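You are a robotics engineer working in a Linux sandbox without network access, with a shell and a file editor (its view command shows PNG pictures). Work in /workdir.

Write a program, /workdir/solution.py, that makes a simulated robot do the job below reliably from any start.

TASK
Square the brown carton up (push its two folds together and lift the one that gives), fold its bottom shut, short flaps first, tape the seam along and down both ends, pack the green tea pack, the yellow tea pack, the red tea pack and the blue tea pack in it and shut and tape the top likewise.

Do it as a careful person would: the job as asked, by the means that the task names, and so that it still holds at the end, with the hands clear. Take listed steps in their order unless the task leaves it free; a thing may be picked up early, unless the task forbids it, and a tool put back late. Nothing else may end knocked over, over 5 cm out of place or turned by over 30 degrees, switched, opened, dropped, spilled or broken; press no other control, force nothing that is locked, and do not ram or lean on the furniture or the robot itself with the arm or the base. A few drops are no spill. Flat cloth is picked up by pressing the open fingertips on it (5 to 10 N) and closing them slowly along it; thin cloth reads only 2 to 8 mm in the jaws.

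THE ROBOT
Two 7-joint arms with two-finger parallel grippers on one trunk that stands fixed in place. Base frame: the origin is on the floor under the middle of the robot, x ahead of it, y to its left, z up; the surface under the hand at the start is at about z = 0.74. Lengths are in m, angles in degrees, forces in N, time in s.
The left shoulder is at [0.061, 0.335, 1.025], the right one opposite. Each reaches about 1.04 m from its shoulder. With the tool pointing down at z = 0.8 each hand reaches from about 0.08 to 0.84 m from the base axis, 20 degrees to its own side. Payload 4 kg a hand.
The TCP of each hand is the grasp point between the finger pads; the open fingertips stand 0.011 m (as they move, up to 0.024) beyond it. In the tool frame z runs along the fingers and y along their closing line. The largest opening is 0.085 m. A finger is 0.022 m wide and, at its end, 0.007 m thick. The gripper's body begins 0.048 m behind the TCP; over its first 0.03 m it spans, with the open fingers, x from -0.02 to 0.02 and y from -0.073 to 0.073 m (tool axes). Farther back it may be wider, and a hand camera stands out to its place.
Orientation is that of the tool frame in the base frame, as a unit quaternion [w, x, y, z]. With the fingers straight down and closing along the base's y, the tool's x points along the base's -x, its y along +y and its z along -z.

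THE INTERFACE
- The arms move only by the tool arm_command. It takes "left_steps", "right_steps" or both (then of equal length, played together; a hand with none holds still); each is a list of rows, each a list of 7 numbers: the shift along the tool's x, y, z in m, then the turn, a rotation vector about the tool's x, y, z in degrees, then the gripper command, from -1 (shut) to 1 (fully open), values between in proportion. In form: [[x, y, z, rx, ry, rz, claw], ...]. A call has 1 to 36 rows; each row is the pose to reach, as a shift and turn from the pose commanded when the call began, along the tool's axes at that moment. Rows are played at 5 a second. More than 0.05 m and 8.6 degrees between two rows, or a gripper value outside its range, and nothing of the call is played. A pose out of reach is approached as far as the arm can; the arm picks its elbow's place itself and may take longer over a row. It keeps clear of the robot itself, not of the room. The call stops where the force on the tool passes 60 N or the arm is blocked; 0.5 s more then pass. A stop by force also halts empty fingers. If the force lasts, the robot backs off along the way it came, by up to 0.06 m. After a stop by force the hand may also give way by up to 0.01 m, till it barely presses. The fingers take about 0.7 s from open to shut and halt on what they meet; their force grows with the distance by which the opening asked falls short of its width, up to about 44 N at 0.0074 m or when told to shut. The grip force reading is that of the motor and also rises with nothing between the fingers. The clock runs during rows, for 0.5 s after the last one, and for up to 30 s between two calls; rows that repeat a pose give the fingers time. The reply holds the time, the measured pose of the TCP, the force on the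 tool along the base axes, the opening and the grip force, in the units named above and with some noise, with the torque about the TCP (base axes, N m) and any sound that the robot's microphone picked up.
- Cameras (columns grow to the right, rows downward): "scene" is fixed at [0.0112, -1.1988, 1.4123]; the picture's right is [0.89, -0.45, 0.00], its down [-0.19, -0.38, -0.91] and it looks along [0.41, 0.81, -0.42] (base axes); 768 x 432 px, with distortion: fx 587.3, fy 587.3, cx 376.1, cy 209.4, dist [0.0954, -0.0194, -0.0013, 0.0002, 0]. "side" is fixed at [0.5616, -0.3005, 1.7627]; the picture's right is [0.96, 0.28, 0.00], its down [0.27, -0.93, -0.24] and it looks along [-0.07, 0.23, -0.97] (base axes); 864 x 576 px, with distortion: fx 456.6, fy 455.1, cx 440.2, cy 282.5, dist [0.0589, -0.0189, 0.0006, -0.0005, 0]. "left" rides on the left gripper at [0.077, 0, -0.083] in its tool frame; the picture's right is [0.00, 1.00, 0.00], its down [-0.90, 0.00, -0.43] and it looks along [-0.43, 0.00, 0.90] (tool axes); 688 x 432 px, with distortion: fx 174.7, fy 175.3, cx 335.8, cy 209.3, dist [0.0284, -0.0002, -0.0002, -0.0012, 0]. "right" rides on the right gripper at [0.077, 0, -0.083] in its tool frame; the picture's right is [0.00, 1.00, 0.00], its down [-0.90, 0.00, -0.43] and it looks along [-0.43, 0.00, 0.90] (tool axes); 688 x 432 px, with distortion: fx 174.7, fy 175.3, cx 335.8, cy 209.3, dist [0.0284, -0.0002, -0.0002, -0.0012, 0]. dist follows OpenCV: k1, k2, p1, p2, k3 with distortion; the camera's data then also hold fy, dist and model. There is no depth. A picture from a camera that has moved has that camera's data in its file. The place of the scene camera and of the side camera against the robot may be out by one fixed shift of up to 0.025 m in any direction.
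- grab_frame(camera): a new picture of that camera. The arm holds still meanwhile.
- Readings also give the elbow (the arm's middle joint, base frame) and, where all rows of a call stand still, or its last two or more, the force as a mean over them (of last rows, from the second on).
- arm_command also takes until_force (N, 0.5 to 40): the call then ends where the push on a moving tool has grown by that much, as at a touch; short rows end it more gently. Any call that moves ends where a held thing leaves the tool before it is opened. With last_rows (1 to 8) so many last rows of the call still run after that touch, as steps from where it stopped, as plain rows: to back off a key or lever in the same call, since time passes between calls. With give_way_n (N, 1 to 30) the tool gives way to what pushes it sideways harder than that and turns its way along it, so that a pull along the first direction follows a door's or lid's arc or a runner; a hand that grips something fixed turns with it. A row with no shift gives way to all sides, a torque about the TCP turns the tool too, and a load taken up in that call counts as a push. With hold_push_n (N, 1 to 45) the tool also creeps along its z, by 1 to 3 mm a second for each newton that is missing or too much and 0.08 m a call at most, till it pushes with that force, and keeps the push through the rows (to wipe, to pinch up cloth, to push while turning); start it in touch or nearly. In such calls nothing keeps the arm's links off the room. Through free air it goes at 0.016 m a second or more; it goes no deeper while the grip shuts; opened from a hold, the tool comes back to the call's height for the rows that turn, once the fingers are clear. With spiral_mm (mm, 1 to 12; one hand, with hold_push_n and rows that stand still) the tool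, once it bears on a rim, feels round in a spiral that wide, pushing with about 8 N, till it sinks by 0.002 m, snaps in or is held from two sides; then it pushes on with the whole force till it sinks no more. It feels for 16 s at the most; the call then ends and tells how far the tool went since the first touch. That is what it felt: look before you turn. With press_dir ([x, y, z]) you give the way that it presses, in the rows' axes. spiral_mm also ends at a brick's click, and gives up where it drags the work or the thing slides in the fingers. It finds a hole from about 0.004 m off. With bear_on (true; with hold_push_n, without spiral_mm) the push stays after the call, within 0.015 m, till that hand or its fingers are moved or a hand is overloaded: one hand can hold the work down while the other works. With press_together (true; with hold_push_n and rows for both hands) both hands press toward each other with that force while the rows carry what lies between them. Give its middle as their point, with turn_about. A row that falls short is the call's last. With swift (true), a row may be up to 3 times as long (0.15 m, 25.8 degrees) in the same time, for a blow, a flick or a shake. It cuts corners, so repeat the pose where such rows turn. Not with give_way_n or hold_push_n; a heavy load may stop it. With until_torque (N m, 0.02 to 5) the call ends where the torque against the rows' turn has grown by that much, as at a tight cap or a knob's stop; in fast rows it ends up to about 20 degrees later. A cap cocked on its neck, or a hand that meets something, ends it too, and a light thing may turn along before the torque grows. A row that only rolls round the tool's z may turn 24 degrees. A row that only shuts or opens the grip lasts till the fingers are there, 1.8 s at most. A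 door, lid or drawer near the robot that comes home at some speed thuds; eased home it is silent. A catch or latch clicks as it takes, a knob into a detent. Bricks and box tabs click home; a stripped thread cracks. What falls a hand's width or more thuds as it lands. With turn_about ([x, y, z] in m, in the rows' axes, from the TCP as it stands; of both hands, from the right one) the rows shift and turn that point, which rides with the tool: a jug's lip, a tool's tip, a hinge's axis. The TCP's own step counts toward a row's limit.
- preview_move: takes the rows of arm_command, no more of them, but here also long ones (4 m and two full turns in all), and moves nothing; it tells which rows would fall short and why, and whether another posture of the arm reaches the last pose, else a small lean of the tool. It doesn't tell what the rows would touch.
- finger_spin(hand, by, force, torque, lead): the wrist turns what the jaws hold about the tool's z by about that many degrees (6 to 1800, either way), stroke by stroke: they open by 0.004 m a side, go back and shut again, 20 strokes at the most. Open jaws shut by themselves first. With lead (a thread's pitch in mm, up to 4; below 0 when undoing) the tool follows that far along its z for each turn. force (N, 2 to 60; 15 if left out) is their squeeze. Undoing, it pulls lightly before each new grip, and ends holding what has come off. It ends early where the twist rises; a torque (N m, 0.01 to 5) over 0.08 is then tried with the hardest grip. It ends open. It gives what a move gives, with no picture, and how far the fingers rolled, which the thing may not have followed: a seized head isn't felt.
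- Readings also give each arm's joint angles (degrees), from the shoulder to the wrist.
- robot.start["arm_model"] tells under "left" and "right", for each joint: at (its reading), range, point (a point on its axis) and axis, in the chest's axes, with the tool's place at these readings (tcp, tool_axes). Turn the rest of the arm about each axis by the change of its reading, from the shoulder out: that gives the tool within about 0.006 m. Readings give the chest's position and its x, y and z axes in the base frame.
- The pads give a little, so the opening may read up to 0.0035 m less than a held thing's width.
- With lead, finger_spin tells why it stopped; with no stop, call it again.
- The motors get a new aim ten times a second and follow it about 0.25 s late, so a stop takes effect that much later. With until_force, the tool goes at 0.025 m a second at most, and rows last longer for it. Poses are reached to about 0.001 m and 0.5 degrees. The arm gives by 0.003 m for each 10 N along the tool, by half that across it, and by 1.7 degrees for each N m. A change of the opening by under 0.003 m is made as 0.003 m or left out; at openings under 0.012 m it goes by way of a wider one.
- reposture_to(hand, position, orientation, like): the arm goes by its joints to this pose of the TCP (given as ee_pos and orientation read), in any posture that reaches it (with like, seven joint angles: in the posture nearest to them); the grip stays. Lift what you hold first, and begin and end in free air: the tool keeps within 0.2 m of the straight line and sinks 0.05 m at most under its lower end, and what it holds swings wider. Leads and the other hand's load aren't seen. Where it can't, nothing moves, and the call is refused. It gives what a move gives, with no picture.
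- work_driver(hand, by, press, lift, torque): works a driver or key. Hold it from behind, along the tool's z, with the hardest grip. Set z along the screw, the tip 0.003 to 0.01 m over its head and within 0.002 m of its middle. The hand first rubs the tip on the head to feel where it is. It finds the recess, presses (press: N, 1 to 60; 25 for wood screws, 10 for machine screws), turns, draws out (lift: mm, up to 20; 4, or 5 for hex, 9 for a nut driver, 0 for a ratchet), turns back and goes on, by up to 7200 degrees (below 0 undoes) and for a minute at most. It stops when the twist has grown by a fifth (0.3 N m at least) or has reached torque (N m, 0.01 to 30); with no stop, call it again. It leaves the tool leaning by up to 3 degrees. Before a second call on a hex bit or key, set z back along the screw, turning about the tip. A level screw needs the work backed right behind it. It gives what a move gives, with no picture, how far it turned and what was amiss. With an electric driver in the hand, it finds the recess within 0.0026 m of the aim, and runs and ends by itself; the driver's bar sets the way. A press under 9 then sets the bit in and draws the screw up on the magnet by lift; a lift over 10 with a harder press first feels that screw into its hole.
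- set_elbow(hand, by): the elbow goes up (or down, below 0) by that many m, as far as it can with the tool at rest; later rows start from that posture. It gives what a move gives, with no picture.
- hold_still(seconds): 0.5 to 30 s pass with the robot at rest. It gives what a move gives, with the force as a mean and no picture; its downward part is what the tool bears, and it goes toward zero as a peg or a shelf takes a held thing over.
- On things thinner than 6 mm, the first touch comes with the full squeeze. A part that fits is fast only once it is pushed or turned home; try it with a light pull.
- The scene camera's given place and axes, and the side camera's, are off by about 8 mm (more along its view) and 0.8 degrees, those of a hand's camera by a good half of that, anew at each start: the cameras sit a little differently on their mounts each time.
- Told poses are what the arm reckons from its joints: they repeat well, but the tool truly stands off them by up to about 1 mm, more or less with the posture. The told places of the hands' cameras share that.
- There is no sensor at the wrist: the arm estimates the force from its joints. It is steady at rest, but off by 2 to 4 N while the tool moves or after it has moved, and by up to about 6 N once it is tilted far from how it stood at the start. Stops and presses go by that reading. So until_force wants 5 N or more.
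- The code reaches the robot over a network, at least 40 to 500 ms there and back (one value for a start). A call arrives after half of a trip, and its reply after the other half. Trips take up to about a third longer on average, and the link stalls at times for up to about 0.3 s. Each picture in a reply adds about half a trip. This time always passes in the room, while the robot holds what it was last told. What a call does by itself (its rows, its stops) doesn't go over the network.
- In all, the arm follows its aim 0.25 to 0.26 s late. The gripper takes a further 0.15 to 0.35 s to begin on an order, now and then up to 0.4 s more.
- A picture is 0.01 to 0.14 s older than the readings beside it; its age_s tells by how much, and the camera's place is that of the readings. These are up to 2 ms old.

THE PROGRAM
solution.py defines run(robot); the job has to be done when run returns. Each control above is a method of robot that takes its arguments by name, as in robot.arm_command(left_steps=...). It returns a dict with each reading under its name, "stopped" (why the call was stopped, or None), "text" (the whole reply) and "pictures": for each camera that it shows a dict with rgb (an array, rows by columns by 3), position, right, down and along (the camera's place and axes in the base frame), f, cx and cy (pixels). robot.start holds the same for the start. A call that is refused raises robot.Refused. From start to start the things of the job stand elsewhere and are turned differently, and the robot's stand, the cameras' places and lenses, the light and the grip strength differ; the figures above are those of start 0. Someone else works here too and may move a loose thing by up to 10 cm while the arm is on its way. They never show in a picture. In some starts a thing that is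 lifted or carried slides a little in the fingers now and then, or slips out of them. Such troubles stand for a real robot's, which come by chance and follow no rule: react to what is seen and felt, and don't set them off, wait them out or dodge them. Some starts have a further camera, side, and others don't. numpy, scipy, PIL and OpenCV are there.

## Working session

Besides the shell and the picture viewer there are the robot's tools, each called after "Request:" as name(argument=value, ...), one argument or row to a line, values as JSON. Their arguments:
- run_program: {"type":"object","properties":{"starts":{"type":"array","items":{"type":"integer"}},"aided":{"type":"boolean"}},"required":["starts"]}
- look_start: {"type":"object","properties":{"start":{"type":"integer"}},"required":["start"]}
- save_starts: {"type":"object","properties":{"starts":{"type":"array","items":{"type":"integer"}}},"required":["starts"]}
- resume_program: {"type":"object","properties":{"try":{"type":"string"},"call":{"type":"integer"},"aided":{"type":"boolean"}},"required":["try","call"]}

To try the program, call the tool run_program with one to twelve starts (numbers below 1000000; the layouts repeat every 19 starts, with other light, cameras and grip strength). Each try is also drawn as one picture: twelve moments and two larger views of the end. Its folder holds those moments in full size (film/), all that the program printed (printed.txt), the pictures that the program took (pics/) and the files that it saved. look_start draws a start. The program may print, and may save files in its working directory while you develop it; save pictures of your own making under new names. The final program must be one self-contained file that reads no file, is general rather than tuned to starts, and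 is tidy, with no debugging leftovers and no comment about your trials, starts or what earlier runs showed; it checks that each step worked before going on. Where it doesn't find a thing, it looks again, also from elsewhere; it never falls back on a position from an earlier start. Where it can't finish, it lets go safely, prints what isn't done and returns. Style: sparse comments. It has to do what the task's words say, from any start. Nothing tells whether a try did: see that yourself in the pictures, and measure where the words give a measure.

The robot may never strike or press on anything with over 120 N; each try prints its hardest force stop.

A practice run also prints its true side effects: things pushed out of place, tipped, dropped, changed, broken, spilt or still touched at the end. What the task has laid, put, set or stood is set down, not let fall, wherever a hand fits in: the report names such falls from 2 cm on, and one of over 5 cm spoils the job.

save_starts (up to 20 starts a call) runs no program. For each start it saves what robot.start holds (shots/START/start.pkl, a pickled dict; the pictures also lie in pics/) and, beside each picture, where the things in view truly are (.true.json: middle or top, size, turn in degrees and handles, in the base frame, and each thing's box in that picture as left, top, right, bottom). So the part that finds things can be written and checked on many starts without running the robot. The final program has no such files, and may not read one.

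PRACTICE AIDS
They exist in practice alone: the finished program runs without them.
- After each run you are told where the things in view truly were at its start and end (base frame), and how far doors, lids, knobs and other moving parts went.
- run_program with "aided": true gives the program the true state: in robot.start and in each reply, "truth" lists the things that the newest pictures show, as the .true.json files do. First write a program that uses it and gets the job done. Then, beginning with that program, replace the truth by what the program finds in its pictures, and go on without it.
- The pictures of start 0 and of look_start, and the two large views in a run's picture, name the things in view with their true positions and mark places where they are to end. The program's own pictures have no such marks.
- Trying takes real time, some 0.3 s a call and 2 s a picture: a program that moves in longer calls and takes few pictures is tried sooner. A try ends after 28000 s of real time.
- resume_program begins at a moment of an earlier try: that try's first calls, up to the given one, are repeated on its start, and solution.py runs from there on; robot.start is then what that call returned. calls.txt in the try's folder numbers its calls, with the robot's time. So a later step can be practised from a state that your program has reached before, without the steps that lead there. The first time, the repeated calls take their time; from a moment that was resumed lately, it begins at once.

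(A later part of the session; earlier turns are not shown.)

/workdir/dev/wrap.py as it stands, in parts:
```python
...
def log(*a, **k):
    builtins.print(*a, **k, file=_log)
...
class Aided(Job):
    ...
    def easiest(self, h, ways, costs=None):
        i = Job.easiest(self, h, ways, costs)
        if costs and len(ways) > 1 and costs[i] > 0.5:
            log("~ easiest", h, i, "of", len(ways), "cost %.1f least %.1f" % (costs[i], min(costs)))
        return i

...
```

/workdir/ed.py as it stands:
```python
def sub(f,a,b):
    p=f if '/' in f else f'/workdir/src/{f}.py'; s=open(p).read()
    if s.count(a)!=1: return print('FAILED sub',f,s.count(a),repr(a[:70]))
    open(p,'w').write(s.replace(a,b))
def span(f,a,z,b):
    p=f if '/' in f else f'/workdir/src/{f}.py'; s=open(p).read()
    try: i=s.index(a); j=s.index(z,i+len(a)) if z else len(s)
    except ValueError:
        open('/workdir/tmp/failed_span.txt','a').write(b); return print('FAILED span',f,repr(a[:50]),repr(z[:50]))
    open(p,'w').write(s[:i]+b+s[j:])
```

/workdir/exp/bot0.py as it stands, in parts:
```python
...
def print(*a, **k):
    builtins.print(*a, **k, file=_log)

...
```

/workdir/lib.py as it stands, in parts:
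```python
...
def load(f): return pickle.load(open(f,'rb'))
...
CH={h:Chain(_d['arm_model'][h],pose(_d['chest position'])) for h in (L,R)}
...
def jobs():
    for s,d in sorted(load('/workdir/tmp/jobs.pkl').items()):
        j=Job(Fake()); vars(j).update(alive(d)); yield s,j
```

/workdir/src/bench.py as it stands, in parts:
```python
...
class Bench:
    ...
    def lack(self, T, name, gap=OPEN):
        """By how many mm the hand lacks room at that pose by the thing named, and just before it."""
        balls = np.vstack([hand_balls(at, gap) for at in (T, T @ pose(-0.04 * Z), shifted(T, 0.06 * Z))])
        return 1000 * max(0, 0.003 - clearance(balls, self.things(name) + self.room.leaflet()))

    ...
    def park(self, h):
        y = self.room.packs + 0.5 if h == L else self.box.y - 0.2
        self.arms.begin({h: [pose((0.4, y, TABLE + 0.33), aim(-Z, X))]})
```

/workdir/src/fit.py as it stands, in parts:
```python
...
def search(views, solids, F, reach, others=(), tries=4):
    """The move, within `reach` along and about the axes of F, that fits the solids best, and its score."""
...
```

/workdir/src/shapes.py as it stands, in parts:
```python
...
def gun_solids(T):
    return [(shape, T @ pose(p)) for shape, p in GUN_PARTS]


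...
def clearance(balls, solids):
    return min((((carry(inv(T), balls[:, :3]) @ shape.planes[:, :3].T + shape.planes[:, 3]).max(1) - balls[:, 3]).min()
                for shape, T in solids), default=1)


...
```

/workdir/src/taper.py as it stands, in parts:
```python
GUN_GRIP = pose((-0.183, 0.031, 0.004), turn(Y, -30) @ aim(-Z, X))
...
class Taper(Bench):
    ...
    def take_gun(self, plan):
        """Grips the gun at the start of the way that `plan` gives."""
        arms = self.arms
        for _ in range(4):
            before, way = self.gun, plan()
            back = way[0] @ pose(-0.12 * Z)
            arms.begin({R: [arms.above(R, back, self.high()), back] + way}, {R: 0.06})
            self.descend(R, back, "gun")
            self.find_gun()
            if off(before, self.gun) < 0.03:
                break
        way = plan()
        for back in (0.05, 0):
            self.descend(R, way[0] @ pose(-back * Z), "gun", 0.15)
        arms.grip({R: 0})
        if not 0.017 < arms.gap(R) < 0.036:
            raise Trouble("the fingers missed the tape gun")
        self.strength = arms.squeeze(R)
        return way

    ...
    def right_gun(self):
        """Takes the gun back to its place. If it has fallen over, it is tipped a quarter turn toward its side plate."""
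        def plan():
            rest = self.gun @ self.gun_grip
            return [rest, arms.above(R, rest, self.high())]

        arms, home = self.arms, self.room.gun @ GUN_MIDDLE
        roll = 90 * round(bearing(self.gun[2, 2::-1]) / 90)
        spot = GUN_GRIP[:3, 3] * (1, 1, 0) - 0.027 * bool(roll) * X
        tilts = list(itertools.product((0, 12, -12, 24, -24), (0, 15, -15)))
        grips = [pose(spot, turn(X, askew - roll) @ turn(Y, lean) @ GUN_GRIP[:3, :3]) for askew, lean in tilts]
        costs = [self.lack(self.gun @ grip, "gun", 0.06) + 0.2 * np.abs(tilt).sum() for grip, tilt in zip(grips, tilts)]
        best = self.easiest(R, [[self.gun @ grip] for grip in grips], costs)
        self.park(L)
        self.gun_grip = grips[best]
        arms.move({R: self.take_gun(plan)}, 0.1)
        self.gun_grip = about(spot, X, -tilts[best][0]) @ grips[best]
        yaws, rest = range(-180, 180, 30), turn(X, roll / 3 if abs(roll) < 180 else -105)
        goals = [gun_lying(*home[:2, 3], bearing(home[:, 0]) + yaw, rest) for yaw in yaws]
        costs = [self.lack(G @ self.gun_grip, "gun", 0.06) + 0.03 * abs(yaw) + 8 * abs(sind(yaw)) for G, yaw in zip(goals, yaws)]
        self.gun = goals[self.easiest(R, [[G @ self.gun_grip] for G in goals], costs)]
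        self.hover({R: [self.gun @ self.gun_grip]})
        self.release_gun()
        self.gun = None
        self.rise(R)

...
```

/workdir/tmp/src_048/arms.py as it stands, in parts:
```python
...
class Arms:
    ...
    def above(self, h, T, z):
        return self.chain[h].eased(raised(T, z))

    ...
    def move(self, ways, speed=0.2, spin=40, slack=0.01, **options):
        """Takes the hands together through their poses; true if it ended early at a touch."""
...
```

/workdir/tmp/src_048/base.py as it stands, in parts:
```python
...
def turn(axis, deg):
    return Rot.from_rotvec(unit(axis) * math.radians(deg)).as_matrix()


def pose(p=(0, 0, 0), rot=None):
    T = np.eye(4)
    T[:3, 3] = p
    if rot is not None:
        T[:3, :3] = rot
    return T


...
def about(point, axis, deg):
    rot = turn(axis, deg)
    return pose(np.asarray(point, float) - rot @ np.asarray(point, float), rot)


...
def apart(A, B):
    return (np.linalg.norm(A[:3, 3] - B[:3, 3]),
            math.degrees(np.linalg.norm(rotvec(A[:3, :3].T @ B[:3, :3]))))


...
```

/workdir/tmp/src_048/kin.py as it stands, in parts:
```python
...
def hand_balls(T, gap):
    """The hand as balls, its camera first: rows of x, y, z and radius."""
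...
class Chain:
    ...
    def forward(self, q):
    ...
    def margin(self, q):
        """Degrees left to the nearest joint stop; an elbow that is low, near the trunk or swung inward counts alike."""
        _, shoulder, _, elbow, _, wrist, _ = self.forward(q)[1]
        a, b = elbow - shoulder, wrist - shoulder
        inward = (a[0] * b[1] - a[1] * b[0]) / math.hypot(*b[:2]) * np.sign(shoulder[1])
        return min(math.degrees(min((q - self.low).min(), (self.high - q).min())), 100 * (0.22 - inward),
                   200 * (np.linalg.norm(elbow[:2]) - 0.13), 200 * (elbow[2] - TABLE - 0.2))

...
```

```bash
cd /workdir; ./lg 58_start37 130 147 130 | sed 's/|.*>/>/; s/|.*//' | grep -v "^~ box"; ./lg 58_start37 227 241 170 | sed 's/|.*>/>/; s/|.*//'| grep -v "^~ box"; cat src/kin.py
```

```text
131 park:2 L:F-2,-2,2 g84.8 
132 take_gun:6 R:F0,1,0 g60.4 
133 descend:3 R:F1,1,0 g60.4 
~ gun 0.43 err 1.1mm 0.5
136 descend:3 R:F0,0,1 g60.4 
137 descend:3 R:F0,0,1 g60.4 
138 take_gun:14 R:F-1,0,4 g22.0 s36 
139 right_gun:15 R:F0,1,-4 g22.0 
140 right_gun:21 R:F-1,0,-4 g22.0 
~ held gun True 0.45 [-0.9  0.4 -3.9] [0.  0.4 0.7]
143 release_gun:5 R:e1,0,14 F-1,0,1 g0.0 >stop8r left-tool
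144 release_gun:5 L:F-2,-2,1 g84.8 R:F-1,0,0 g0.0 
145 release_gun:10 R:F-1,-1,0 g59.6 s0 
146 release_gun:11 R:F0,0,1 g59.6 
147 right_gun:24 R:F0,1,-1 g59.6 
== 10 seek_gun call 147 cpu 24
228 park:2 L:e2,-1,0 F0,-3,0 g84.8 
229 take_gun:6 R:F0,0,-1 g85.2 
230 take_gun:6 reposture_to R:F1,1,1 g85.2 [-90  10 -77 100   5  53  23]->[  55   56   78   47  -25   78 -137] 
231 take_gun:6 R:F0,1,1 g60.4 
232 descend:3 R:e-1,0,111 F1,2,1 g60.4 m0 >right hand out of reach, approached as far as the arm can: row 2 (row 2: joint 4 at its end (1 is at the shoulder); short by 0.
!! right_gun a pose was out of reach
233 let_go:4 L:F-1,-2,1 g84.8 s0 R:F1,2,1 g80.4 s0 m0 
234 let_go:5 L:F-1,-2,1 g84.8 R:e6,-25,-35 F1,1,0 g80.4 m0 >right hand out of reach, approached as far as the arm can: row 1 (row 1: joint 4 at its end (1 is at the shoul
235 let_go:7 L:F-2,-2,2 g84.8 R:F0,1,0 g80.4 
== 16 right_gun call 235 cpu 81
~ easiest right 10 of 15 cost 7.8 least 3.0
236 park:2 L:F-2,-2,1 g84.8 
237 take_gun:6 R:F0,0,1 g60.4 
238 descend:3 R:e-1,0,110 F-1,1,0 g60.4 m0 >right hand out of reach, approached as far as the arm can: row 2 (row 2: joint 4 at its end (1 is at the shoulder); short by 0
!! right_gun a pose was out of reach
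239 let_go:4 L:F-2,-2,2 g84.8 s0 R:F0,1,0 g80.4 s0 m0 
240 let_go:5 L:F-2,-2,2 g84.8 R:e6,-26,-35 F0,0,0 g80.4 m0 >right hand out of reach, approached as far as the arm can: row 1 (row 1: joint 4 at its end (1 is at the shoul
241 let_go:7 L:F-2,-2,2 g84.8 R:F0,0,0 g80.4 
== 17 right_gun call 241 cpu 86
~ easiest right 10 of 15 cost 7.8 least 3.0


def tip(gap):
    """How far the fingertips stand beyond the TCP."""
    return float(np.interp(gap, (0, 0.02, 0.05, 0.075, OPEN), (0.024, 0.0238, 0.0205, 0.0144, 0.011)))


def hand_balls(T, gap):
    """The hand as balls, its camera first: rows of x, y, z and radius."""
    fingers = [(0, s * y, z, r) for s in (1, -1) for y, z, r in (
        (gap / 2 + 0.003, tip(gap) - 0.008, 0.014), (gap / 2 + 0.008, tip(gap) - 0.03, 0.018),
        (gap / 4 + 0.031, -0.042, 0.023), (0.03, -0.062, 0.025))]
    body = [(0, 0, -0.08, 0.035)] + [(0, 0, z, 0.045) for z in np.arange(-0.12, -0.32, -0.045)]
    balls = np.array([(0.083, 0, -0.095, 0.022)] + fingers + body)
    return np.column_stack([carry(T, balls[:, :3]), balls[:, 3]])


def skew(a):
    return np.array([[0, -a[2], a[1]], [a[2], 0, -a[0]], [-a[1], a[0], 0]])


class Chain:
    """Kinematics of one arm, from the model that the robot gives."""

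    def __init__(self, model, chest):
        self.zero = np.radians(model["at"])
        self.low, self.high = np.radians(np.array(model["range"])).T
        self.points = carry(chest, model["point"])
        self.axes = np.array([unit(chest[:3, :3] @ a) for a in model["axis"]])
        self.k = np.array([skew(a) for a in self.axes])
        self.kk = self.k @ self.k
        axes = Rot.from_matrix(np.array(model["tool_axes"]).T).as_matrix()
        self.tool = chest @ pose(model["tcp"], axes)

    def forward(self, q):
        d = q - self.zero
        steps = np.eye(3) + np.sin(d)[:, None, None] * self.k + (1 - np.cos(d))[:, None, None] * self.kk
        rot, off = np.eye(3), np.zeros(3)
        points, axes = np.empty((7, 3)), np.empty((7, 3))
        for i in range(7):
            points[i], axes[i] = rot @ self.points[i] + off, rot @ self.axes[i]
            rot = rot @ steps[i]
            off = points[i] - rot @ self.points[i]
        return pose(off, rot) @ self.tool, points, axes

    def balls(self, q, gap=OPEN, tool=None):
        T, points, _ = self.forward(q)
        links = np.vstack([np.linspace(points[i], points[i + 2], 7) for i in (1, 3)])
        return np.vstack([hand_balls(T if tool is None else tool, gap)[1:], np.column_stack([links, [0.055] * 14])])

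    def solve(self, T, q, rounds=30, free=False):
        """Joints near q that reach T, and how far they miss it."""
        q = np.array(q, float)
        for _ in range(rounds):
            at, points, axes = self.forward(q)
            err = np.r_[T[:3, 3] - at[:3, 3], 0.3 * rotvec(T[:3, :3] @ at[:3, :3].T)]
            miss = np.linalg.norm(err)
            if miss < 2e-4:
                break
            J = np.vstack([np.cross(axes, at[:3, 3] - points).T, 0.3 * axes.T])
            dq = J.T @ np.linalg.solve(J @ J.T + 4e-4 * np.eye(6), err)
            q = q + dq * min(1, 0.4 / (np.abs(dq).max() + 1e-9))
            if not free:
                q = np.clip(q, self.low, self.high)
        return q, miss

    def margin(self, q):
        """Degrees left to the nearest joint stop; an elbow that is low, near the trunk or swung inward counts alike."""
        _, shoulder, _, elbow, _, wrist, _ = self.forward(q)[1]
        a, b = elbow - shoulder, wrist - shoulder
        inward = (a[0] * b[1] - a[1] * b[0]) / math.hypot(*b[:2]) * np.sign(shoulder[1])
        return min(math.degrees(min((q - self.low).min(), (self.high - q).min())), 100 * (0.22 - inward),
                   200 * (np.linalg.norm(elbow[:2]) - 0.13), 200 * (elbow[2] - TABLE - 0.2))

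    def follow(self, path, q):
        """The joints at the end of a path and the least margin on it, below zero if it falls short."""
        least = 180.0
        for T in path:
            q, miss = self.solve(T, q, 8)
            least = min(least, self.margin(q) if miss < 1e-3 else -1000 * miss)
        return q, least

    def eased(self, T):
        """T with the hand leant toward the shoulder as far as an easy reach needs."""
        shoulder = self.points[1]
        upper, fore = (np.linalg.norm(self.points[i + 2] - self.points[i]) for i in (1, 3))
        for _ in range(10):
            out = T[:3, 3] - 0.31 * T[:3, 2] - shoulder
            far = np.linalg.norm(out)
            bend = math.degrees(math.acos(np.clip((far ** 2 + fore ** 2 - upper ** 2) / (2 * far * fore), -1, 1)))
            if far < 0.7 and unit(turn(np.cross(Z, out), bend) @ out) @ T[:3, 2] > cosd(103):
                break
            T = pose(T[:3, 3], turn(np.cross(T[:3, 2], T[:3, 3] - shoulder), 5) @ T[:3, :3])
        return T

    def postures(self, T, q):
        """Joint sets that reach T, with the elbow swung round and the wrist both ways."""
        found = []
        out = math.atan2(*(T[:3, 3] - 0.31 * T[:3, 2] - self.points[1])[1::-1]) * self.axes[0][2]
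        for seed in (q, [out, 0.6, 0, 1.5, 0, 1, 0], [out, 0.6, 0, 1.5, 1.5, 1, 1.5], [out, 0.6, 0, 1.5, -1.5, 1, -1.5]):
            first, miss = self.solve(T, seed, 40, free=True)
            if miss < 1e-3 and first[3] > 0:
                break
        else:
            return []
        for sense in (1, -1):
            now, way = first, None
            for _ in range(14):
                now, miss = self.solve(T, now, 4, free=True)
                at, points, axes = self.forward(now)
                if way is not None or sense > 0:
                    upright = now if now[1] > 0 else now * (1, -1, 1, 1, 1, 1, 1) + vec(1, 0, 1, 0, 0, 0, 0) * math.pi
                    for c in (upright, upright * (1, 1, 1, 1, 1, -1, 1) + vec(0, 0, 0, 0, 1, 0, 1) * math.pi):
                        c = (c + math.pi) % (2 * math.pi) - math.pi
                        if miss < 1e-3 and self.margin(c) > 0:
                            found.append(c)
                null = np.linalg.svd(np.vstack([np.cross(axes, at[:3, 3] - points).T, axes.T]))[2][-1]
                way = null * (sense if way is None else np.sign(null @ way))
                now = now + 0.35 * way
        return found


def swing(A, B, extra=0):
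    """Poses from A to B; the roll about the fingers takes that many more full turns."""
    tip = np.cross(A[:3, 2], B[:3, 2])
    lean = math.atan2(np.linalg.norm(tip), A[:3, 2] @ B[:3, 2])
    tip = tip / (np.linalg.norm(tip) + 1e-12) * lean
    rest = (Rot.from_rotvec(tip).as_matrix() @ A[:3, :3]).T @ B[:3, :3]
    roll = math.degrees(math.atan2(rest[1, 0], rest[0, 0])) + 360 * extra
    n = max(1, math.ceil(math.hypot(roll, math.degrees(lean)) / 8.4), math.ceil(apart(A, B)[0] / 0.048))
    return [pose(A[:3, 3] * (1 - t) + B[:3, 3] * t,
                 Rot.from_rotvec(tip * t).as_matrix() @ A[:3, :3] @ turn(Z, roll * t))
            for t in np.arange(1, n + 1) / n]
```

```bash
cd /workdir; cat > /tmp/e.py <<'E'
from ed import *
span('taper','        tilts = list(itertools.product((0, 12','        yaws, rest = range','''        grips = [(pose(spot, turn(X, askew - roll) @ turn(Y, lean) @ GUN_GRIP[:3, :3]), askew, lean)
                 for askew in range(-24, 25, 12) for lean in range(-15, 61, 15)]
        grips = [g for g in grips if clearance(hand_balls(g[0], 0.06)[:1], gun_solids(np.eye(4))) > 0.003]
        costs = [self.lack(self.gun @ grip, "gun", 0.06) + 0.2 * abs(askew) + 0.1 * abs(lean) for grip, askew, lean in grips]
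        self.gun_grip, askew, _ = grips[self.easiest(R, [[self.gun @ g[0]] for g in grips], costs)]
        self.park(L)
        arms.move({R: self.take_gun(plan)}, 0.1)
        self.gun_grip = about(spot, X, -askew) @ self.gun_grip
''')
sub('taper','''            back = way[0] @ pose(-0.12 * Z)
''','''            back = arms.above(R, way[0] @ pose(-0.12 * Z), 0)
''')
E
PYTHONPATH=. python3 /tmp/e.py; cat > tmp/t.py <<'E'
from lib import *
for s,j in jobs():
    b=j.gun@GUN_GRIP@pose(-0.12*Z); print(s,round(apart(b,j.arms.above(R,b,0))[1]),end='; ')
E
./py tmp/t.py;  ./mk run=58_start37 call=227 "until=box.taped" troubles=5
```

```text
1 0; 2 0; 3 0; 4 0; 5 0; 6 0; 7 0; 8 0; 9 0; 12 0; 13 0; 14 0; 15 0; 16 0; resume runs/058_start37 call 227
```

Request:
resume_program(
  try="058_start37",
  call=227,
  aided=true,
)

```text
start 37: the program ran to its end; ended at 841 s after 157 calls; force stops 1, the hardest at 66 N; side effects: none; picture: runs/059_start37/film.png
truly, at the start (base frame, m): brown carton middle [0.495, -0.165, 0.742], turned -99.0 degrees; tea pack middle [0.347, 0.006, 0.78], turned -178.0 degrees; brown carton inside top [0.451, -0.158, 0.813], turned -99.0 degrees; tea pack middle [0.53, 0.144, 0.78], turned -96.0 degrees; tea pack middle [0.633, 0.176, 0.78], turned -82.0 degrees; tea pack middle [0.605, 0.039, 0.78], turned 132.0 degrees; brown carton back wall middle [0.473, -0.303, 0.751], turned to 178.0 degrees (shut 90.0, open 0.0); brown carton back top flap middle [0.558, -0.317, 0.751], turned to 0.0 degrees (shut 90.0, open 0.0); brown carton left wall middle [0.499, -0.135, 0.748], turned to 2.0 degrees (shut 90.0, open 0.0); brown carton back bottom flap middle [0.388, -0.29, 0.751], turned to 0.0 degrees (shut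 90.0, open 0.0); brown carton right wall middle [0.468, -0.333, 0.744], turned to 2.0 degrees (shut 90.0, open 0.0); brown carton front top flap middle [0.58, -0.179, 0.742], turned to 0.0 degrees (shut 90.0, open 0.0); brown carton left top flap middle [0.581, -0.148, 0.748], turned to 0.0 degrees (shut 90.0, open 0.0); brown carton front bottom flap middle [0.409, -0.152, 0.742], turned to 0.0 degrees (shut 90.0, open 0.0); brown carton right top flap middle [0.55, -0.346, 0.744], turned to -0.0 degrees (shut 90.0, open 0.0); brown carton left bottom flap middle [0.418, -0.123, 0.748], turned to 0.0 degrees (shut 90.0, open 0.0)
truly, at the end (base frame, m): brown carton middle [0.369, -0.082, 0.861], turned -150.0 degrees; tea pack middle [0.347, 0.006, 0.78], turned -178.0 degrees; brown carton inside top [0.405, -0.144, 0.906], turned -150.0 degrees; tea pack middle [0.53, 0.144, 0.78], turned -96.0 degrees; tea pack middle [0.633, 0.176, 0.78], turned -82.0 degrees; tea pack middle [0.605, 0.039, 0.78], turned 132.0 degrees; brown carton back bottom flap middle [0.422, -0.176, 0.912], turned to 89.5 degrees (shut 90.0, open 0.0); brown carton back wall middle [0.44, -0.207, 0.861], turned to 90.3 degrees (shut 90.0, open 0.0); brown carton right bottom flap middle [0.347, -0.177, 0.908], turned to 89.6 degrees (shut 90.0, open 0.0); brown carton right wall middle [0.316, -0.195, 0.861], turned to 89.7 degrees (shut 90.0, open 0.0); red tape gun middle [0.506, -0.288, 0.786], turned 29.0 degrees; brown carton front bottom flap middle [0.387, -0.113, 0.912], turned to 89.5 degrees (shut 90.0, open 0.0); brown carton left bottom flap middle [0.462, -0.111, 0.908], turned to 89.6 degrees (shut 90.0, open 0.0); brown carton back top flap middle [0.44, -0.206, 0.775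], turned to 0.9 degrees (shut 90.0, open 0.0); brown carton right top flap middle [0.316, -0.195, 0.779], turned to -0.0 degrees (shut 90.0, open 0.0); brown carton left wall middle [0.493, -0.093, 0.861], turned to 89.7 degrees (shut 90.0, open 0.0)
truly, parts that move: brown carton back wall turns from 90 (shut) to 0 (open) degrees: 178 at the start, 90.1 to 178 on the way, 90.3 at the end; brown carton back top flap turns from 90 (shut) to 0 (open) degrees: 0 at the start, 0 to 3.2 on the way, 0.9 at the end; brown carton left wall turns from 90 (shut) to 0 (open) degrees: 2 at the start, 2 to 89.9 on the way, 89.7 at the end; brown carton back bottom flap turns from 90 (shut) to 0 (open) degrees: 0 at the start, 0 to 90.3 on the way, 89.5 at the end; brown carton right wall turns from 90 (shut) to 0 (open) degrees: 2 at the start, 2 to 89.9 on the way, 89.7 at the end; brown carton front top flap turns from 90 (shut) to 0 (open) degrees: 0 at the start, -2.4 to 0.9 on the way, 0.3 at the end; brown carton left top flap turns from 90 (shut) to 0 (open) degrees: 0 at the start, 0 to 0 on the way, -0 at the end; brown carton front bottom flap turns from 90 (shut) to 0 (open) degrees: 0 at the start, 0 to 90.3 on the way, 89.5 at the end
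right_gun: the tape gun is not where it was
tape: the gun's roller caught
right_gun: the hand has no room
right_gun: the hand has no room
```

```bash
cd /workdir; ./nt 59_start37
```

```text
;right_gun @227 cpu 1;easiest right 14 of 25 cost 4.5 least 1.5;!! right_gun the tape gun is not where it was
seek_gun @235 cpu 2;sweep gun 0.52;FOUND gun [ 0.733 -0.363  0.763] [ 0.05  0.05 -1.  ] -134
right_gun @248 cpu 19;easiest right 22 of 25 cost 10.8 least 10.8;gun 0.44 err 20.8mm 177.0;held gun True 0.44 [-36.5  -1.9 -21.3] [178.6  -0.2  22.5]
seek_gun @265 cpu 24;sweep gun 0.42;FOUND gun [ 0.542 -0.542  0.789] [ 0.37 -0.93  0.  ] 3
right_gun @277 cpu 39;gun 0.34 err 22.9mm 91.9;held gun True 0.32 [-30.4  -2.6  -4.1] [89.8 -6.8 -8.2]
seek_gun @294 cpu 44;sweep gun 0.52;FOUND gun [ 0.565 -0.541  0.769] [0. 0. 1.] 5
tape @306 cpu 60;gun 0.50 err 1.7mm 0.1;held gun True 0.50 [ 1.1 -0.2  0.5] [-0.   2.1  1.3];held gun True 0.48 [ 2.3 -2.5  0.2] [-0.   2.   2.8];held gun True 0.46 [0.1 0.6 0.2] [0.  2.4 0.4];held gun True 0.46 [-4.4 -2.1 -1. ] [-0.   6.6  2.4];!! tape the gun's roller caught
seek_gun @349 cpu 62;sweep gun 0.33;FOUND gun [ 0.487 -0.3    0.774] [0.12 0.99 0.  ] 29
right_gun @361 cpu 76;easiest right 13 of 15 cost 15.2 least 15.2;gun 0.34 err 11.0mm 90.1;!! right_gun the hand has no room
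right_gun @371 cpu 77;easiest right 13 of 15 cost 18.0 least 18.0;gun 0.35 err 9.6mm 90.2;!! right_gun the hand has no room;END ['taping its bottom', 'packing the green tea pack', 'packing the yellow tea pack', 'packing the red tea pa;
```

```bash
cd /workdir; ./lg 59_start37 306 349 190 | cut -c1-150
```

```text
307 park:2 R:e6,6,0 F0,1,0 g85.2 | 0.440 -0.200 y-154.4 w89.7 f[87 87 51 51]
308 approach:5 L:e0,1,-2 F-1,-2,0 g74.8 | 0.440 -0.200 y-154.3 w89.7 f[87 87 51 51]
~ box 0.34 0.440 -0.199 y-154.5  err 0.0 -0.9 y-0.1 w0.3
312 tape:16 L:F-1,0,3 g74.8 
313 tape:17 L:e1,0,15 F-3,0,22 g78.8 | 0.441 -0.201 y-154.7
314 take_gun:6 R:e5,5,1 F0,2,0 g60.4 | 0.441 -0.202 y-154.5
315 descend:3 R:e2,3,1 F0,1,0 g60.4 
~ gun 0.50 err 1.7mm 0.1
318 descend:3 R:F0,0,0 g60.4 
319 descend:3 R:F0,1,1 g60.4 | 0.441 -0.203 y-154.5
320 take_gun:14 R:F0,1,1 g22.0 s36 
321 tape:21 R:e6,6,-2 F1,0,-4 g22.0 
~ held gun True 0.50 [ 1.1 -0.2  0.5] [-0.   2.1  1.3]
324 tape:23 R:e6,5,-8 F1,2,-3 g22.0 
~ held gun True 0.48 [ 2.3 -2.5  0.2] [-0.   2.   2.8]
327 tape:25 R:e10,6,-6 F8,4,-4 g22.8 | 0.440 -0.203 y-154.5
328 tape:25 R:e10,6,-7 F6,4,-5 g22.8 | 0.440 -0.203 y-154.6 >heard: rip
329 tape:25 R:e7,5,-8 F0,1,-4 g22.0 | 0.441 -0.203 y-154.5
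330 tape:25 R:e8,6,-8 F1,0,-5 g22.0 
331 tape:25 R:e8,5,-7 F0,0,-4 g22.0 
~ held gun True 0.46 [0.1 0.6 0.2] [0.  2.4 0.4]
334 tape:27 R:e10,8,0 F7,3,7 g22.0 >heard: rip
335 tape:27 R:e12,9,5 F10,6,13 g27.2 | 0.441 -0.203 y-154.4
336 tape:27 R:e12,11,8 F12,7,18 g34.4 | 0.442 -0.204 y-154.4
337 tape:27 R:e8,7,-6 F3,0,0 g22.4 | 0.441 -0.203 y-154.4
338 tape:38 R:e7,6,-9 F0,0,-3 g22.0 
339 tape:41 L:e0,1,-40 F-2,-3,1 g74.8 | 0.440 -0.201 y-154.5 >stop3l left-tool
340 tape:41 L:F0,-3,0 g74.8 R:F1,0,-4 g22.0 
~ held gun True 0.46 [-4.4 -2.1 -1. ] [-0.   6.6  2.4]
343 lay_gun:10 R:e-93,147,89 F1,0,0 g0.0 | 0.404 -0.144 y-150.1 >heard: snap, thud >stop17r left-tool
344 lay_gun:10 L:F0,-1,1 g74.8 R:F1,1,1 g0.0 
345 release_gun:10 R:F0,1,1 g60.8 s0 
346 release_gun:11 R:F0,1,0 g60.8 
!! tape the gun's roller caught
347 let_go:4 L:F-1,0,1 g84.8 s0 R:F0,1,0 g81.6 s0 
348 let_go:5 L:F-1,0,1 g84.8 R:F0,0,0 g81.6 
349 let_go:7 L:F-1,0,0 g84.8 R:F0,1,0 g81.6 
== 22 seek_gun call 349 cpu 62
```

View /workdir/runs/059_start37/film.png

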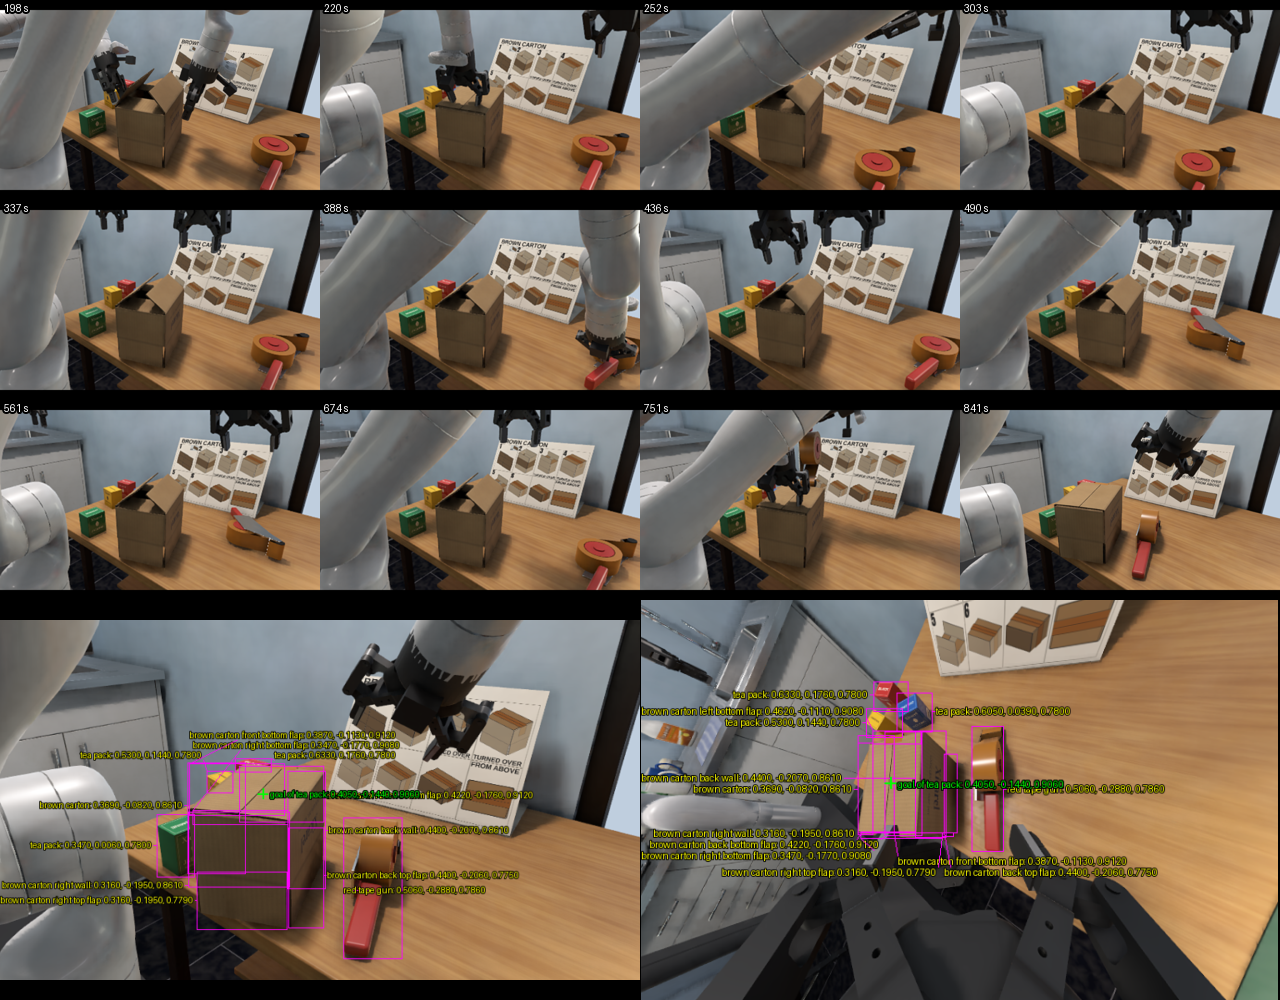

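```bash
cd /workdir; grep -E "repost|passed|blocked" runs/059_start37/log.txt | cut -c1-200; cat > tmp/t.py <<'E'
from lib import *
def info(h,q):
    _, sh, _, el, _, wr, _ = CH[h].forward(q)[1]
    a,b=el-sh,wr-sh
    return '%s el %s inward %.2f m %.0f'%(np.degrees(q).round().astype(int),el.round(2),(a[0]*b[1]-a[1]*b[0])/math.hypot(*b[:2])*np.sign(sh[1]),CH[h].margin(q))
for n in (310,317,323,326,333):
    p=load(f'/workdir/runs/059_start37/v{n}.pkl'); print(n,info(R,p['joints'][R]),'|',info(L,p['joints'][L]))
for f in sorted(glob.glob('/workdir/runs/053_start37/v*.pkl')):
    if 96<int(f[-7:-4])<120:
        p=load(f); print(f[-7:-4],info(R,p['joints'][R]))
E
./py tmp/t.py; grep -E "^(2[3-9][0-9]|30[0-9]) .* R:e" runs/059_start37/log.txt | cut -c1-80 | head -20;  echo; grep -hE "(park|look_around|approach|inspect|carrying):.*:e-?([4-9]|[0-9][0-9])," runs/04[4-8]_*/log.txt runs/053*/log.txt | cut -c1-90 | head
```

```text
310 [-58  14 -61  94  13  81  -4] el [ 0.1  -0.42  1.43] inward -0.08 m 30 | [ 53  50 -42  40  44  95  78] el [0.26 0.08 1.3 ] inward -0.07 m 22
317 [-72  34 -45 118  19  15  24] el [ 0.13 -0.55  1.38] inward -0.13 m 28 | [ 52  57 -42  48  46  87  72] el [0.28 0.06 1.26] inward -0.09 m 30
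323 [-48  46 -40  74 -28  97 -36] el [ 0.25 -0.56  1.32] inward -0.11 m 20 | [ 52  57 -42  48  46  87  72] el [0.28 0.06 1.26] inward -0.09 m 30
326 [-15  59 -33  49 -30  98 -72] el [ 0.4  -0.43  1.24] inward -0.07 m 18 | [ 52  57 -42  48  46  87  72] el [0.28 0.06 1.26] inward -0.09 m 30
333 [-18  52 -35  50 -32 103 -77] el [ 0.37 -0.44  1.28] inward -0.08 m 14 | [ 51  57 -42  48  46  87  72] el [0.28 0.06 1.26] inward -0.09 m 30
101 [-77  41 -58 117  50  19  -4] el [ 0.11 -0.6   1.35] inward -0.18 m 28
106 [-59  54 -64  76 -14  91 -48] el [ 0.23 -0.62  1.28] inward -0.17 m 26
109 [-22  61 -52  51 -16  94 -79] el [ 0.4  -0.47  1.23] inward -0.11 m 23
116 [-24  55 -53  50 -18  99 -86] el [ 0.37 -0.47  1.27] inward -0.11 m 18
255 [573] descend:3 R:e0,5,10 F-6,6,13 g62.0 | 0.440 -0.200 y-154.3 w89.7 f[87 9
256 [576] take_gun:14 R:e2,2,10 F2,4,11 g30.4 s37 | 0.440 -0.200 y-154.3 w89.7 f
291 [662] release_gun:7 R:e-1,-1,3 F0,1,0 g34.0 | 0.440 -0.200 y-154.4 w89.7 f[8
293 [665] release_gun:11 R:e1,1,2 F1,1,1 g60.4 | 0.440 -0.200 y-154.4 w89.7 f[87
294 [667] right_gun:24 R:e5,5,2 F0,1,1 g60.4 | 0.440 -0.200 y-154.4 w89.7 f[87 8
295 [674] look_around:3 L:F-1,0,1 g84.8 R:e7,6,-2 F0,0,0 g85.2 | 0.440 -0.200 y-
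299 [679] look_around:3 L:F0,-2,3 g84.8 R:e7,5,-1 F0,0,0 g85.2 | 0.440 -0.200 y-
303 [684] look_around:3 L:F-3,-2,2 g84.8 R:e7,5,0 F1,1,-1 g85.2 | 0.440 -0.200 y
307 [702] park:2 R:e6,6,0 F0,1,0 g85.2 | 0.440 -0.200 y-154.4 w89.7 f[87 87 51 5

159 [310] approach:5 L:e32,13,2 F43,2,4 g75.2 | 0.396 -0.198 y-151.7 w89.9 f[90 90 90 90]
167 [319] approach:5 L:e21,5,22 F32,-6,25 g74.9 | 0.396 -0.198 y-151.7 w89.9 f[90 90 90 90
175 [328] approach:5 L:e17,7,5 F19,6,5 g74.9 | 0.396 -0.198 y-151.7 w89.9 f[90 90 90 90]
153 [377] inspect:5 L:F1,-1,-1 g85.1 R:e4,2,1 F0,0,0 g85.1 | 0.413 -0.200 y-150.3 w89.9 f[
154 [382] approach:5 L:F0,-1,-1 g85.1 R:e4,2,2 F0,1,-1 g85.1 | 0.413 -0.200 y-150.3 w89.9 
156 [391] approach:5 L:F-1,-2,-2 g60.5 R:e4,3,-1 F1,1,-2 g60.5 | 0.413 -0.199 y-150.3 w89.
165 [412] approach:5 L:F2,-2,-1 g60.5 R:e4,2,-1 F0,1,0 g60.5 | 0.430 -0.181 y-97.7 w89.9 f
199 [444] approach:5 L:F0,1,0 g60.1 R:e5,3,-3 F0,1,0 g60.5 | 0.430 -0.345 y-97.9 w89.8 f[9
162 [370] approach:5 L:F-3,2,2 g60.5 R:e4,5,-2 F0,2,3 g60.5 | 0.434 -0.245 y-97.9 w89.9 f[
309 [730] approach:5 L:F-1,0,3 g28.1 R:e4,2,-2 F-1,1,-2 g84.7 | 0.432 -0.246 y-98.5 w90.1 
```

```bash
cd /workdir; sed -n 100,102p runs/053_start37/calls.txt | cut -c1-200; cat > tmp/t.py <<'E'
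import glob,re,numpy as np,collections
for d in sorted(glob.glob('/workdir/runs/04[4-8]_*')+glob.glob('/workdir/runs/053*')):
    out=[]; last=''; bad={'L':0,'R':0}; n=0
    for l in open(d+'/log.txt'):
        if not l[:1].isdigit(): continue
        if '>stop' in l or 'out of reach' in l: last=l.split()[0]+' '+l.split()[2]
        if re.search(r'\] (park|look_around|approach|inspect|carrying):',l):
            for h,e in re.findall(r'([LR]):e([-\d,]+) ',l):
                m=np.linalg.norm([int(x) for x in e.split(',')])
                if m>3.4:
                    out.append((h,last,round(m)))
    g=collections.defaultdict(list)
    for h,la,m in out: g[h,la].append(m)
    print(d[-11:],'; '.join(f'{h} after {la}: {max(v)}mm x{len(v)}' for (h,la),v in g.items()))
E
python3 tmp/t.py
```

```text
100 225.2 s hold_still
101 225.4 s grab_frame
102 228.2 s arm_command
044_start16 R after 147 lay_gun:14: 4mm x1; L after 147 lay_gun:14: 35mm x1; L after 163 tape:15: 31mm x1; L after 171 tape:15: 19mm x1Traceback (most recent call last):
  File "/workdir/tmp/t.py", line 4, in <module>
    for l in open(d+'/log.txt'):
             ~~~~^^^^^^^^^^^^^^
FileNotFoundError: [Errno 2] No such file or directory: '/workdir/runs/045_start0/log.txt'
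```

```bash
cd /workdir; sed -i 's/04\[4-8\]_/04[4678]_/' tmp/t.py; python3 tmp/t.py | cut -c1-260; ./lg 44_start16 144 158 100 | sed 's/|.*>/>/; s/|.*//'| grep -v "^~"
```

```text
044_start16 R after 147 lay_gun:14: 4mm x1; L after 147 lay_gun:14: 35mm x1; L after 163 tape:15: 31mm x1; L after 171 tape:15: 19mm x1
046_start14 
046_start16 
/046_start9 R after 142 lay_gun:14: 4mm x3
/047_start1 
047_start12 
047_start13 R after 145 lay_gun:14: 5mm x5
047_start14 
047_start15 R after 181 lay_gun:14: 7mm x2
/047_start2 R after 144 lay_gun:14: 7mm x4; R after 284 set_down:3: 5mm x2
/047_start4 
/047_start7 
048_start20 R after 245 set_down:3: 3mm x1
048_start22 R after 144 lay_gun:14: 3mm x2; R after 216 set_down:3: 4mm x3
048_start24 
048_start25 
048_start26 R after 264 set_down:3: 4mm x2
048_start27 
048_start33 R after 261 set_down:3: 4mm x1; R after 413 lay_gun:14: 4mm x1
053_start10 R after 147 lay_gun:14: 4mm x4; R after 226 set_down:4: 4mm x4
053_start11 R after 144 lay_gun:14: 5mm x4
053_start17 R after 253 set_down:4: 4mm x1
053_start19 
053_start35 
053_start37 R after 144 lay_gun:14: 4mm x2
053_start45 
146 lay_gun:13 R:F2,-2,-4 g22.0 
147 lay_gun:14 R:e0,0,3 F0,-2,-2 g22.0 >stop1r touch
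148 lay_gun:15 R:F0,-2,-1 g60.0 
149 lay_gun:16 R:F1,-1,1 g59.7 m5 
150 tape:42 R:e4,3,1 F1,0,0 g60.0 
151 inspect:2 L:F0,1,0 g85.1 R:e3,2,0 F0,0,1 g85.1 
155 inspect:5 L:F1,-1,0 g85.1 R:e3,1,1 F0,0,0 g85.1 
!! tape the tape did not stick all along
156 let_go:4 L:F1,0,1 g85.1 R:e3,1,0 F0,0,0 g85.1 
157 let_go:5 L:F1,0,1 g85.1 R:e3,1,0 F0,0,0 g85.1 
158 let_go:7 L:F1,0,0 g85.1 R:e3,1,0 F0,0,0 g85.1 
== 8 tape call 158 cpu 32
```

```bash
cd /workdir; for r in 047_start2 047_start15 053_start11 053_start10; do echo $r; grep -E "^[0-9]+ .*(tape|lay_gun):" runs/$r/log.txt | head -36 | sed 's/|.*>/>/; s/|.*//; s/\[[0-9]*\] //; s/tape://; s/ g[0-9.]*//g; s/>heard.*//' | tail -n +3 | cut -d' ' -f2- | tr '\n' ';' | sed 's/ *;/; /g'; echo; done
```

```text
047_start2
21 R:F-1,1,-2; 23 R:F-1,2,-2; 25 R:e5,2,3 F8,8,-1; 25 R:e4,1,2 F7,5,-4; 25 R:F0,2,-2; 25 R:F-1,2,-2; 25 R:F0,1,-3; 27 R:e0,1,7 F-1,0,7; 27 R:e0,1,7 F2,2,8; 27 R:e1,1,6 F1,1,11; 28 L:e-1,0,-5 F-1,0,-1 >stopped in row 4 (left hand): the held thing left the tool;  the commanded pose is now the measured one; 28 L:F-2,0,0 R:e0,0,6 F0,1,12; 29 L:F-3,0,0; 30 R:e1,0,5 F4,4,8; 30 R:e1,0,5 F3,0,8; 30 R:e1,-1,5 F3,3,9; 30 R:F2,2,-2; 31 L:F-3,1,0; 32 L:e2,-2,14 F0,4,23; 34 R:F0,-1,-1; 34 R:F0,0,-2; 34 R:e-5,-1,0 F-9,-3,-3; 34 R:e-5,-1,0 F-9,-4,-2; 35 R:F2,0,-1; 41 L:e0,0,-46 F-3,0,1 >stopped in row 3 (left hand): the held thing left the tool;  the commanded pose is now the measured one; 41 L:F-2,0,0 R:F2,1,-2; lay_gun:8 R:F1,-1,-6; lay_gun:13 R:F2,-1,-7; lay_gun:14 R:e0,0,3 F2,-1,-4 >stopped in row 1 (right hand): the force on the tool changed by as much as was asked;  the commanded pose now lies on the row's lin; lay_gun:15 R:F1,0,-2 s0; lay_gun:16 R:F2,1,-1; 43 R:e3,3,-1 F2,1,-3; 16 L:F-1,-1,3; 17 L:e1,-2,16 F-2,4,23; 
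047_start15
21 R:F1,3,-3; 23 R:F-2,3,-4; 25 R:e3,1,2 F6,5,-4; 25 R:e2,1,1 F5,5,-4; 25 R:F-1,2,-4; 25 R:F0,2,-5; 25 R:F0,2,-4; 27 R:e0,1,6 F1,4,7; 27 R:e0,1,6 F0,4,8; 27 R:e1,1,5 F-1,4,6; 28 L:e1,1,-12 F-1,0,0 >stopped in row 4 (left hand): the held thing left the tool;  the commanded pose is now the measured one; 28 L:F-1,0,-1 R:e1,0,5 F-1,4,8; 29 L:F0,2,0; 30 R:e2,1,4 F1,3,6; 30 R:e1,-1,4 F2,3,6; 30 R:e1,0,4 F1,3,5; 30 R:F1,3,-6; 31 L:F-1,2,0; 32 L:e3,-1,13 F2,3,19; 34 R:F0,2,-5; 34 R:F0,2,-4; 34 R:e-3,0,0 F-6,1,-4; 34 R:e-3,0,1 F-7,0,-4; 35 R:F0,3,-3; 41 L:e0,0,-46 F-1,0,0 >stopped in row 3 (left hand): the held thing left the tool;  the commanded pose is now the measured one; 41 L:F0,2,0 R:F0,3,-3; lay_gun:8 R:F1,0,-5; lay_gun:13 R:F2,0,-5; lay_gun:14 R:e0,-1,4 F1,0,-3 >stopped in row 1 (right hand): the force on the tool changed by as much as was asked;  the commanded pose now lies on the row's lin; lay_gun:15 R:F2,0,-2 s0; lay_gun:16 R:F1,0,0; 43 R:e4,2,0 F1,2,-1; 16 L:F-1,0,2; 17 L:e2,-1,13 F0,2,19; 
053_start11
21 R:F4,0,-10; 23 R:F5,0,-7; 25 R:e3,0,1 F12,4,-7; 25 R:e2,0,0 F10,2,-10; 25 R:F5,-2,-9; 25 R:F6,-1,-11; 25 R:F5,-1,-8; 27 R:e0,2,6 F6,-1,3; 27 R:e0,1,6 F8,3,5; 27 R:e0,1,5 F6,0,4; 28 L:e0,1,-9 F2,-2,-1 >stopped in row 4 (left hand): the held thing left the tool;  the commanded pose is now the measured one; 28 L:F1,-2,-1 R:e0,1,6 F5,0,3; 29 L:F2,-1,-1; 30 R:e2,1,5 F7,1,5; 30 R:e1,0,3 F7,0,1; 30 R:e1,0,3 F6,0,1; 30 R:F5,-1,-9; 31 L:F2,-2,2; 32 L:e3,-2,13 F5,0,24; 34 R:F7,-1,-9; 34 R:F6,-1,-8; 34 R:e-3,0,0 F-1,-5,-9; 34 R:e-2,-1,-1 F0,-4,-7; 35 R:F4,-2,-10; 41 L:e0,0,-47 F2,-2,-2 >stopped in row 3 (left hand): the held thing left the tool;  the commanded pose is now the measured one; 41 L:F2,-2,-2 R:F3,-1,-9; lay_gun:8 R:F1,0,-5; lay_gun:13 R:F1,-1,-6; lay_gun:14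 R:e1,-1,3 F1,-1,-3 >stopped in row 1 (right hand): the force on the tool changed by as much as was asked;  the commanded pose now lies on the row's lin; lay_gun:15 R:F1,-1,-2 s0; lay_gun:16 R:e-1,2,0 F1,0,-1; 43 R:e1,3,0 F0,-1,-2; 16 L:F1,0,1; 17 L:e3,-2,13 F0,2,19; 
053_start10
21 R:F-1,-3,-3; 23 R:F-2,-2,-3; 25 R:e5,2,3 F7,4,-4; 25 R:e3,1,2 F6,1,-4; 25 R:F-1,-1,-4; 25 R:F-1,-1,-5; 25 R:F-1,0,-4; 27 R:e0,1,8 F0,0,12; 27 R:e1,1,8 F0,-1,12; 27 R:e0,1,7 F2,-1,13; 28 L:e0,1,-5 F-1,0,0 >stopped in row 4 (left hand): the held thing left the tool;  the commanded pose is now the measured one; 28 L:F-1,0,0 R:e-1,0,6 F-2,0,11; 29 L:F-1,-2,0; 30 R:e1,1,6 F2,0,14; 30 R:e2,0,5 F2,-1,8; 30 R:e1,0,5 F1,-2,10; 30 R:F1,-3,-4; 31 L:F-1,-2,1; 32 L:e5,-1,14 F4,4,24; 34 R:F1,-2,-4; 34 R:F0,-2,-2; 34 R:e-5,-2,1 F-9,-8,-3; 34 R:e-4,-1,0 F-10,-8,-2; 35 R:F-2,-2,-4; 41 L:e1,0,-46 F-1,-1,0 >stopped in row 3 (left hand): the held thing left the tool;  the commanded pose is now the measured one; 41 L:F0,-1,1 R:F-1,-2,-4; lay_gun:7 R:F0,-2,-4; lay_gun:8 R:F1,-2,-4; lay_gun:13 R:F1,-2,-4; lay_gun:14 R:e0,0,4 F2,-1,-3 >stopped in row 1 (right hand): the force on the tool changed by as much as was asked;  the commanded pose now lies on the row's lin; lay_gun:15 R:F2,-3,0 s0; lay_gun:16 R:F2,-1,0; 43 R:e2,2,1 F2,-2,0; 
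```

```bash
cd /workdir; grep -rhoE "the commanded pose now lies on the row's line[^>]{0,200}" runs/*/log.txt runs/*/printed.txt 2>/dev/null | sort | uniq -c | sort -rn | head -5
```

```text
      7 the commanded pose now lies on the row's line
```

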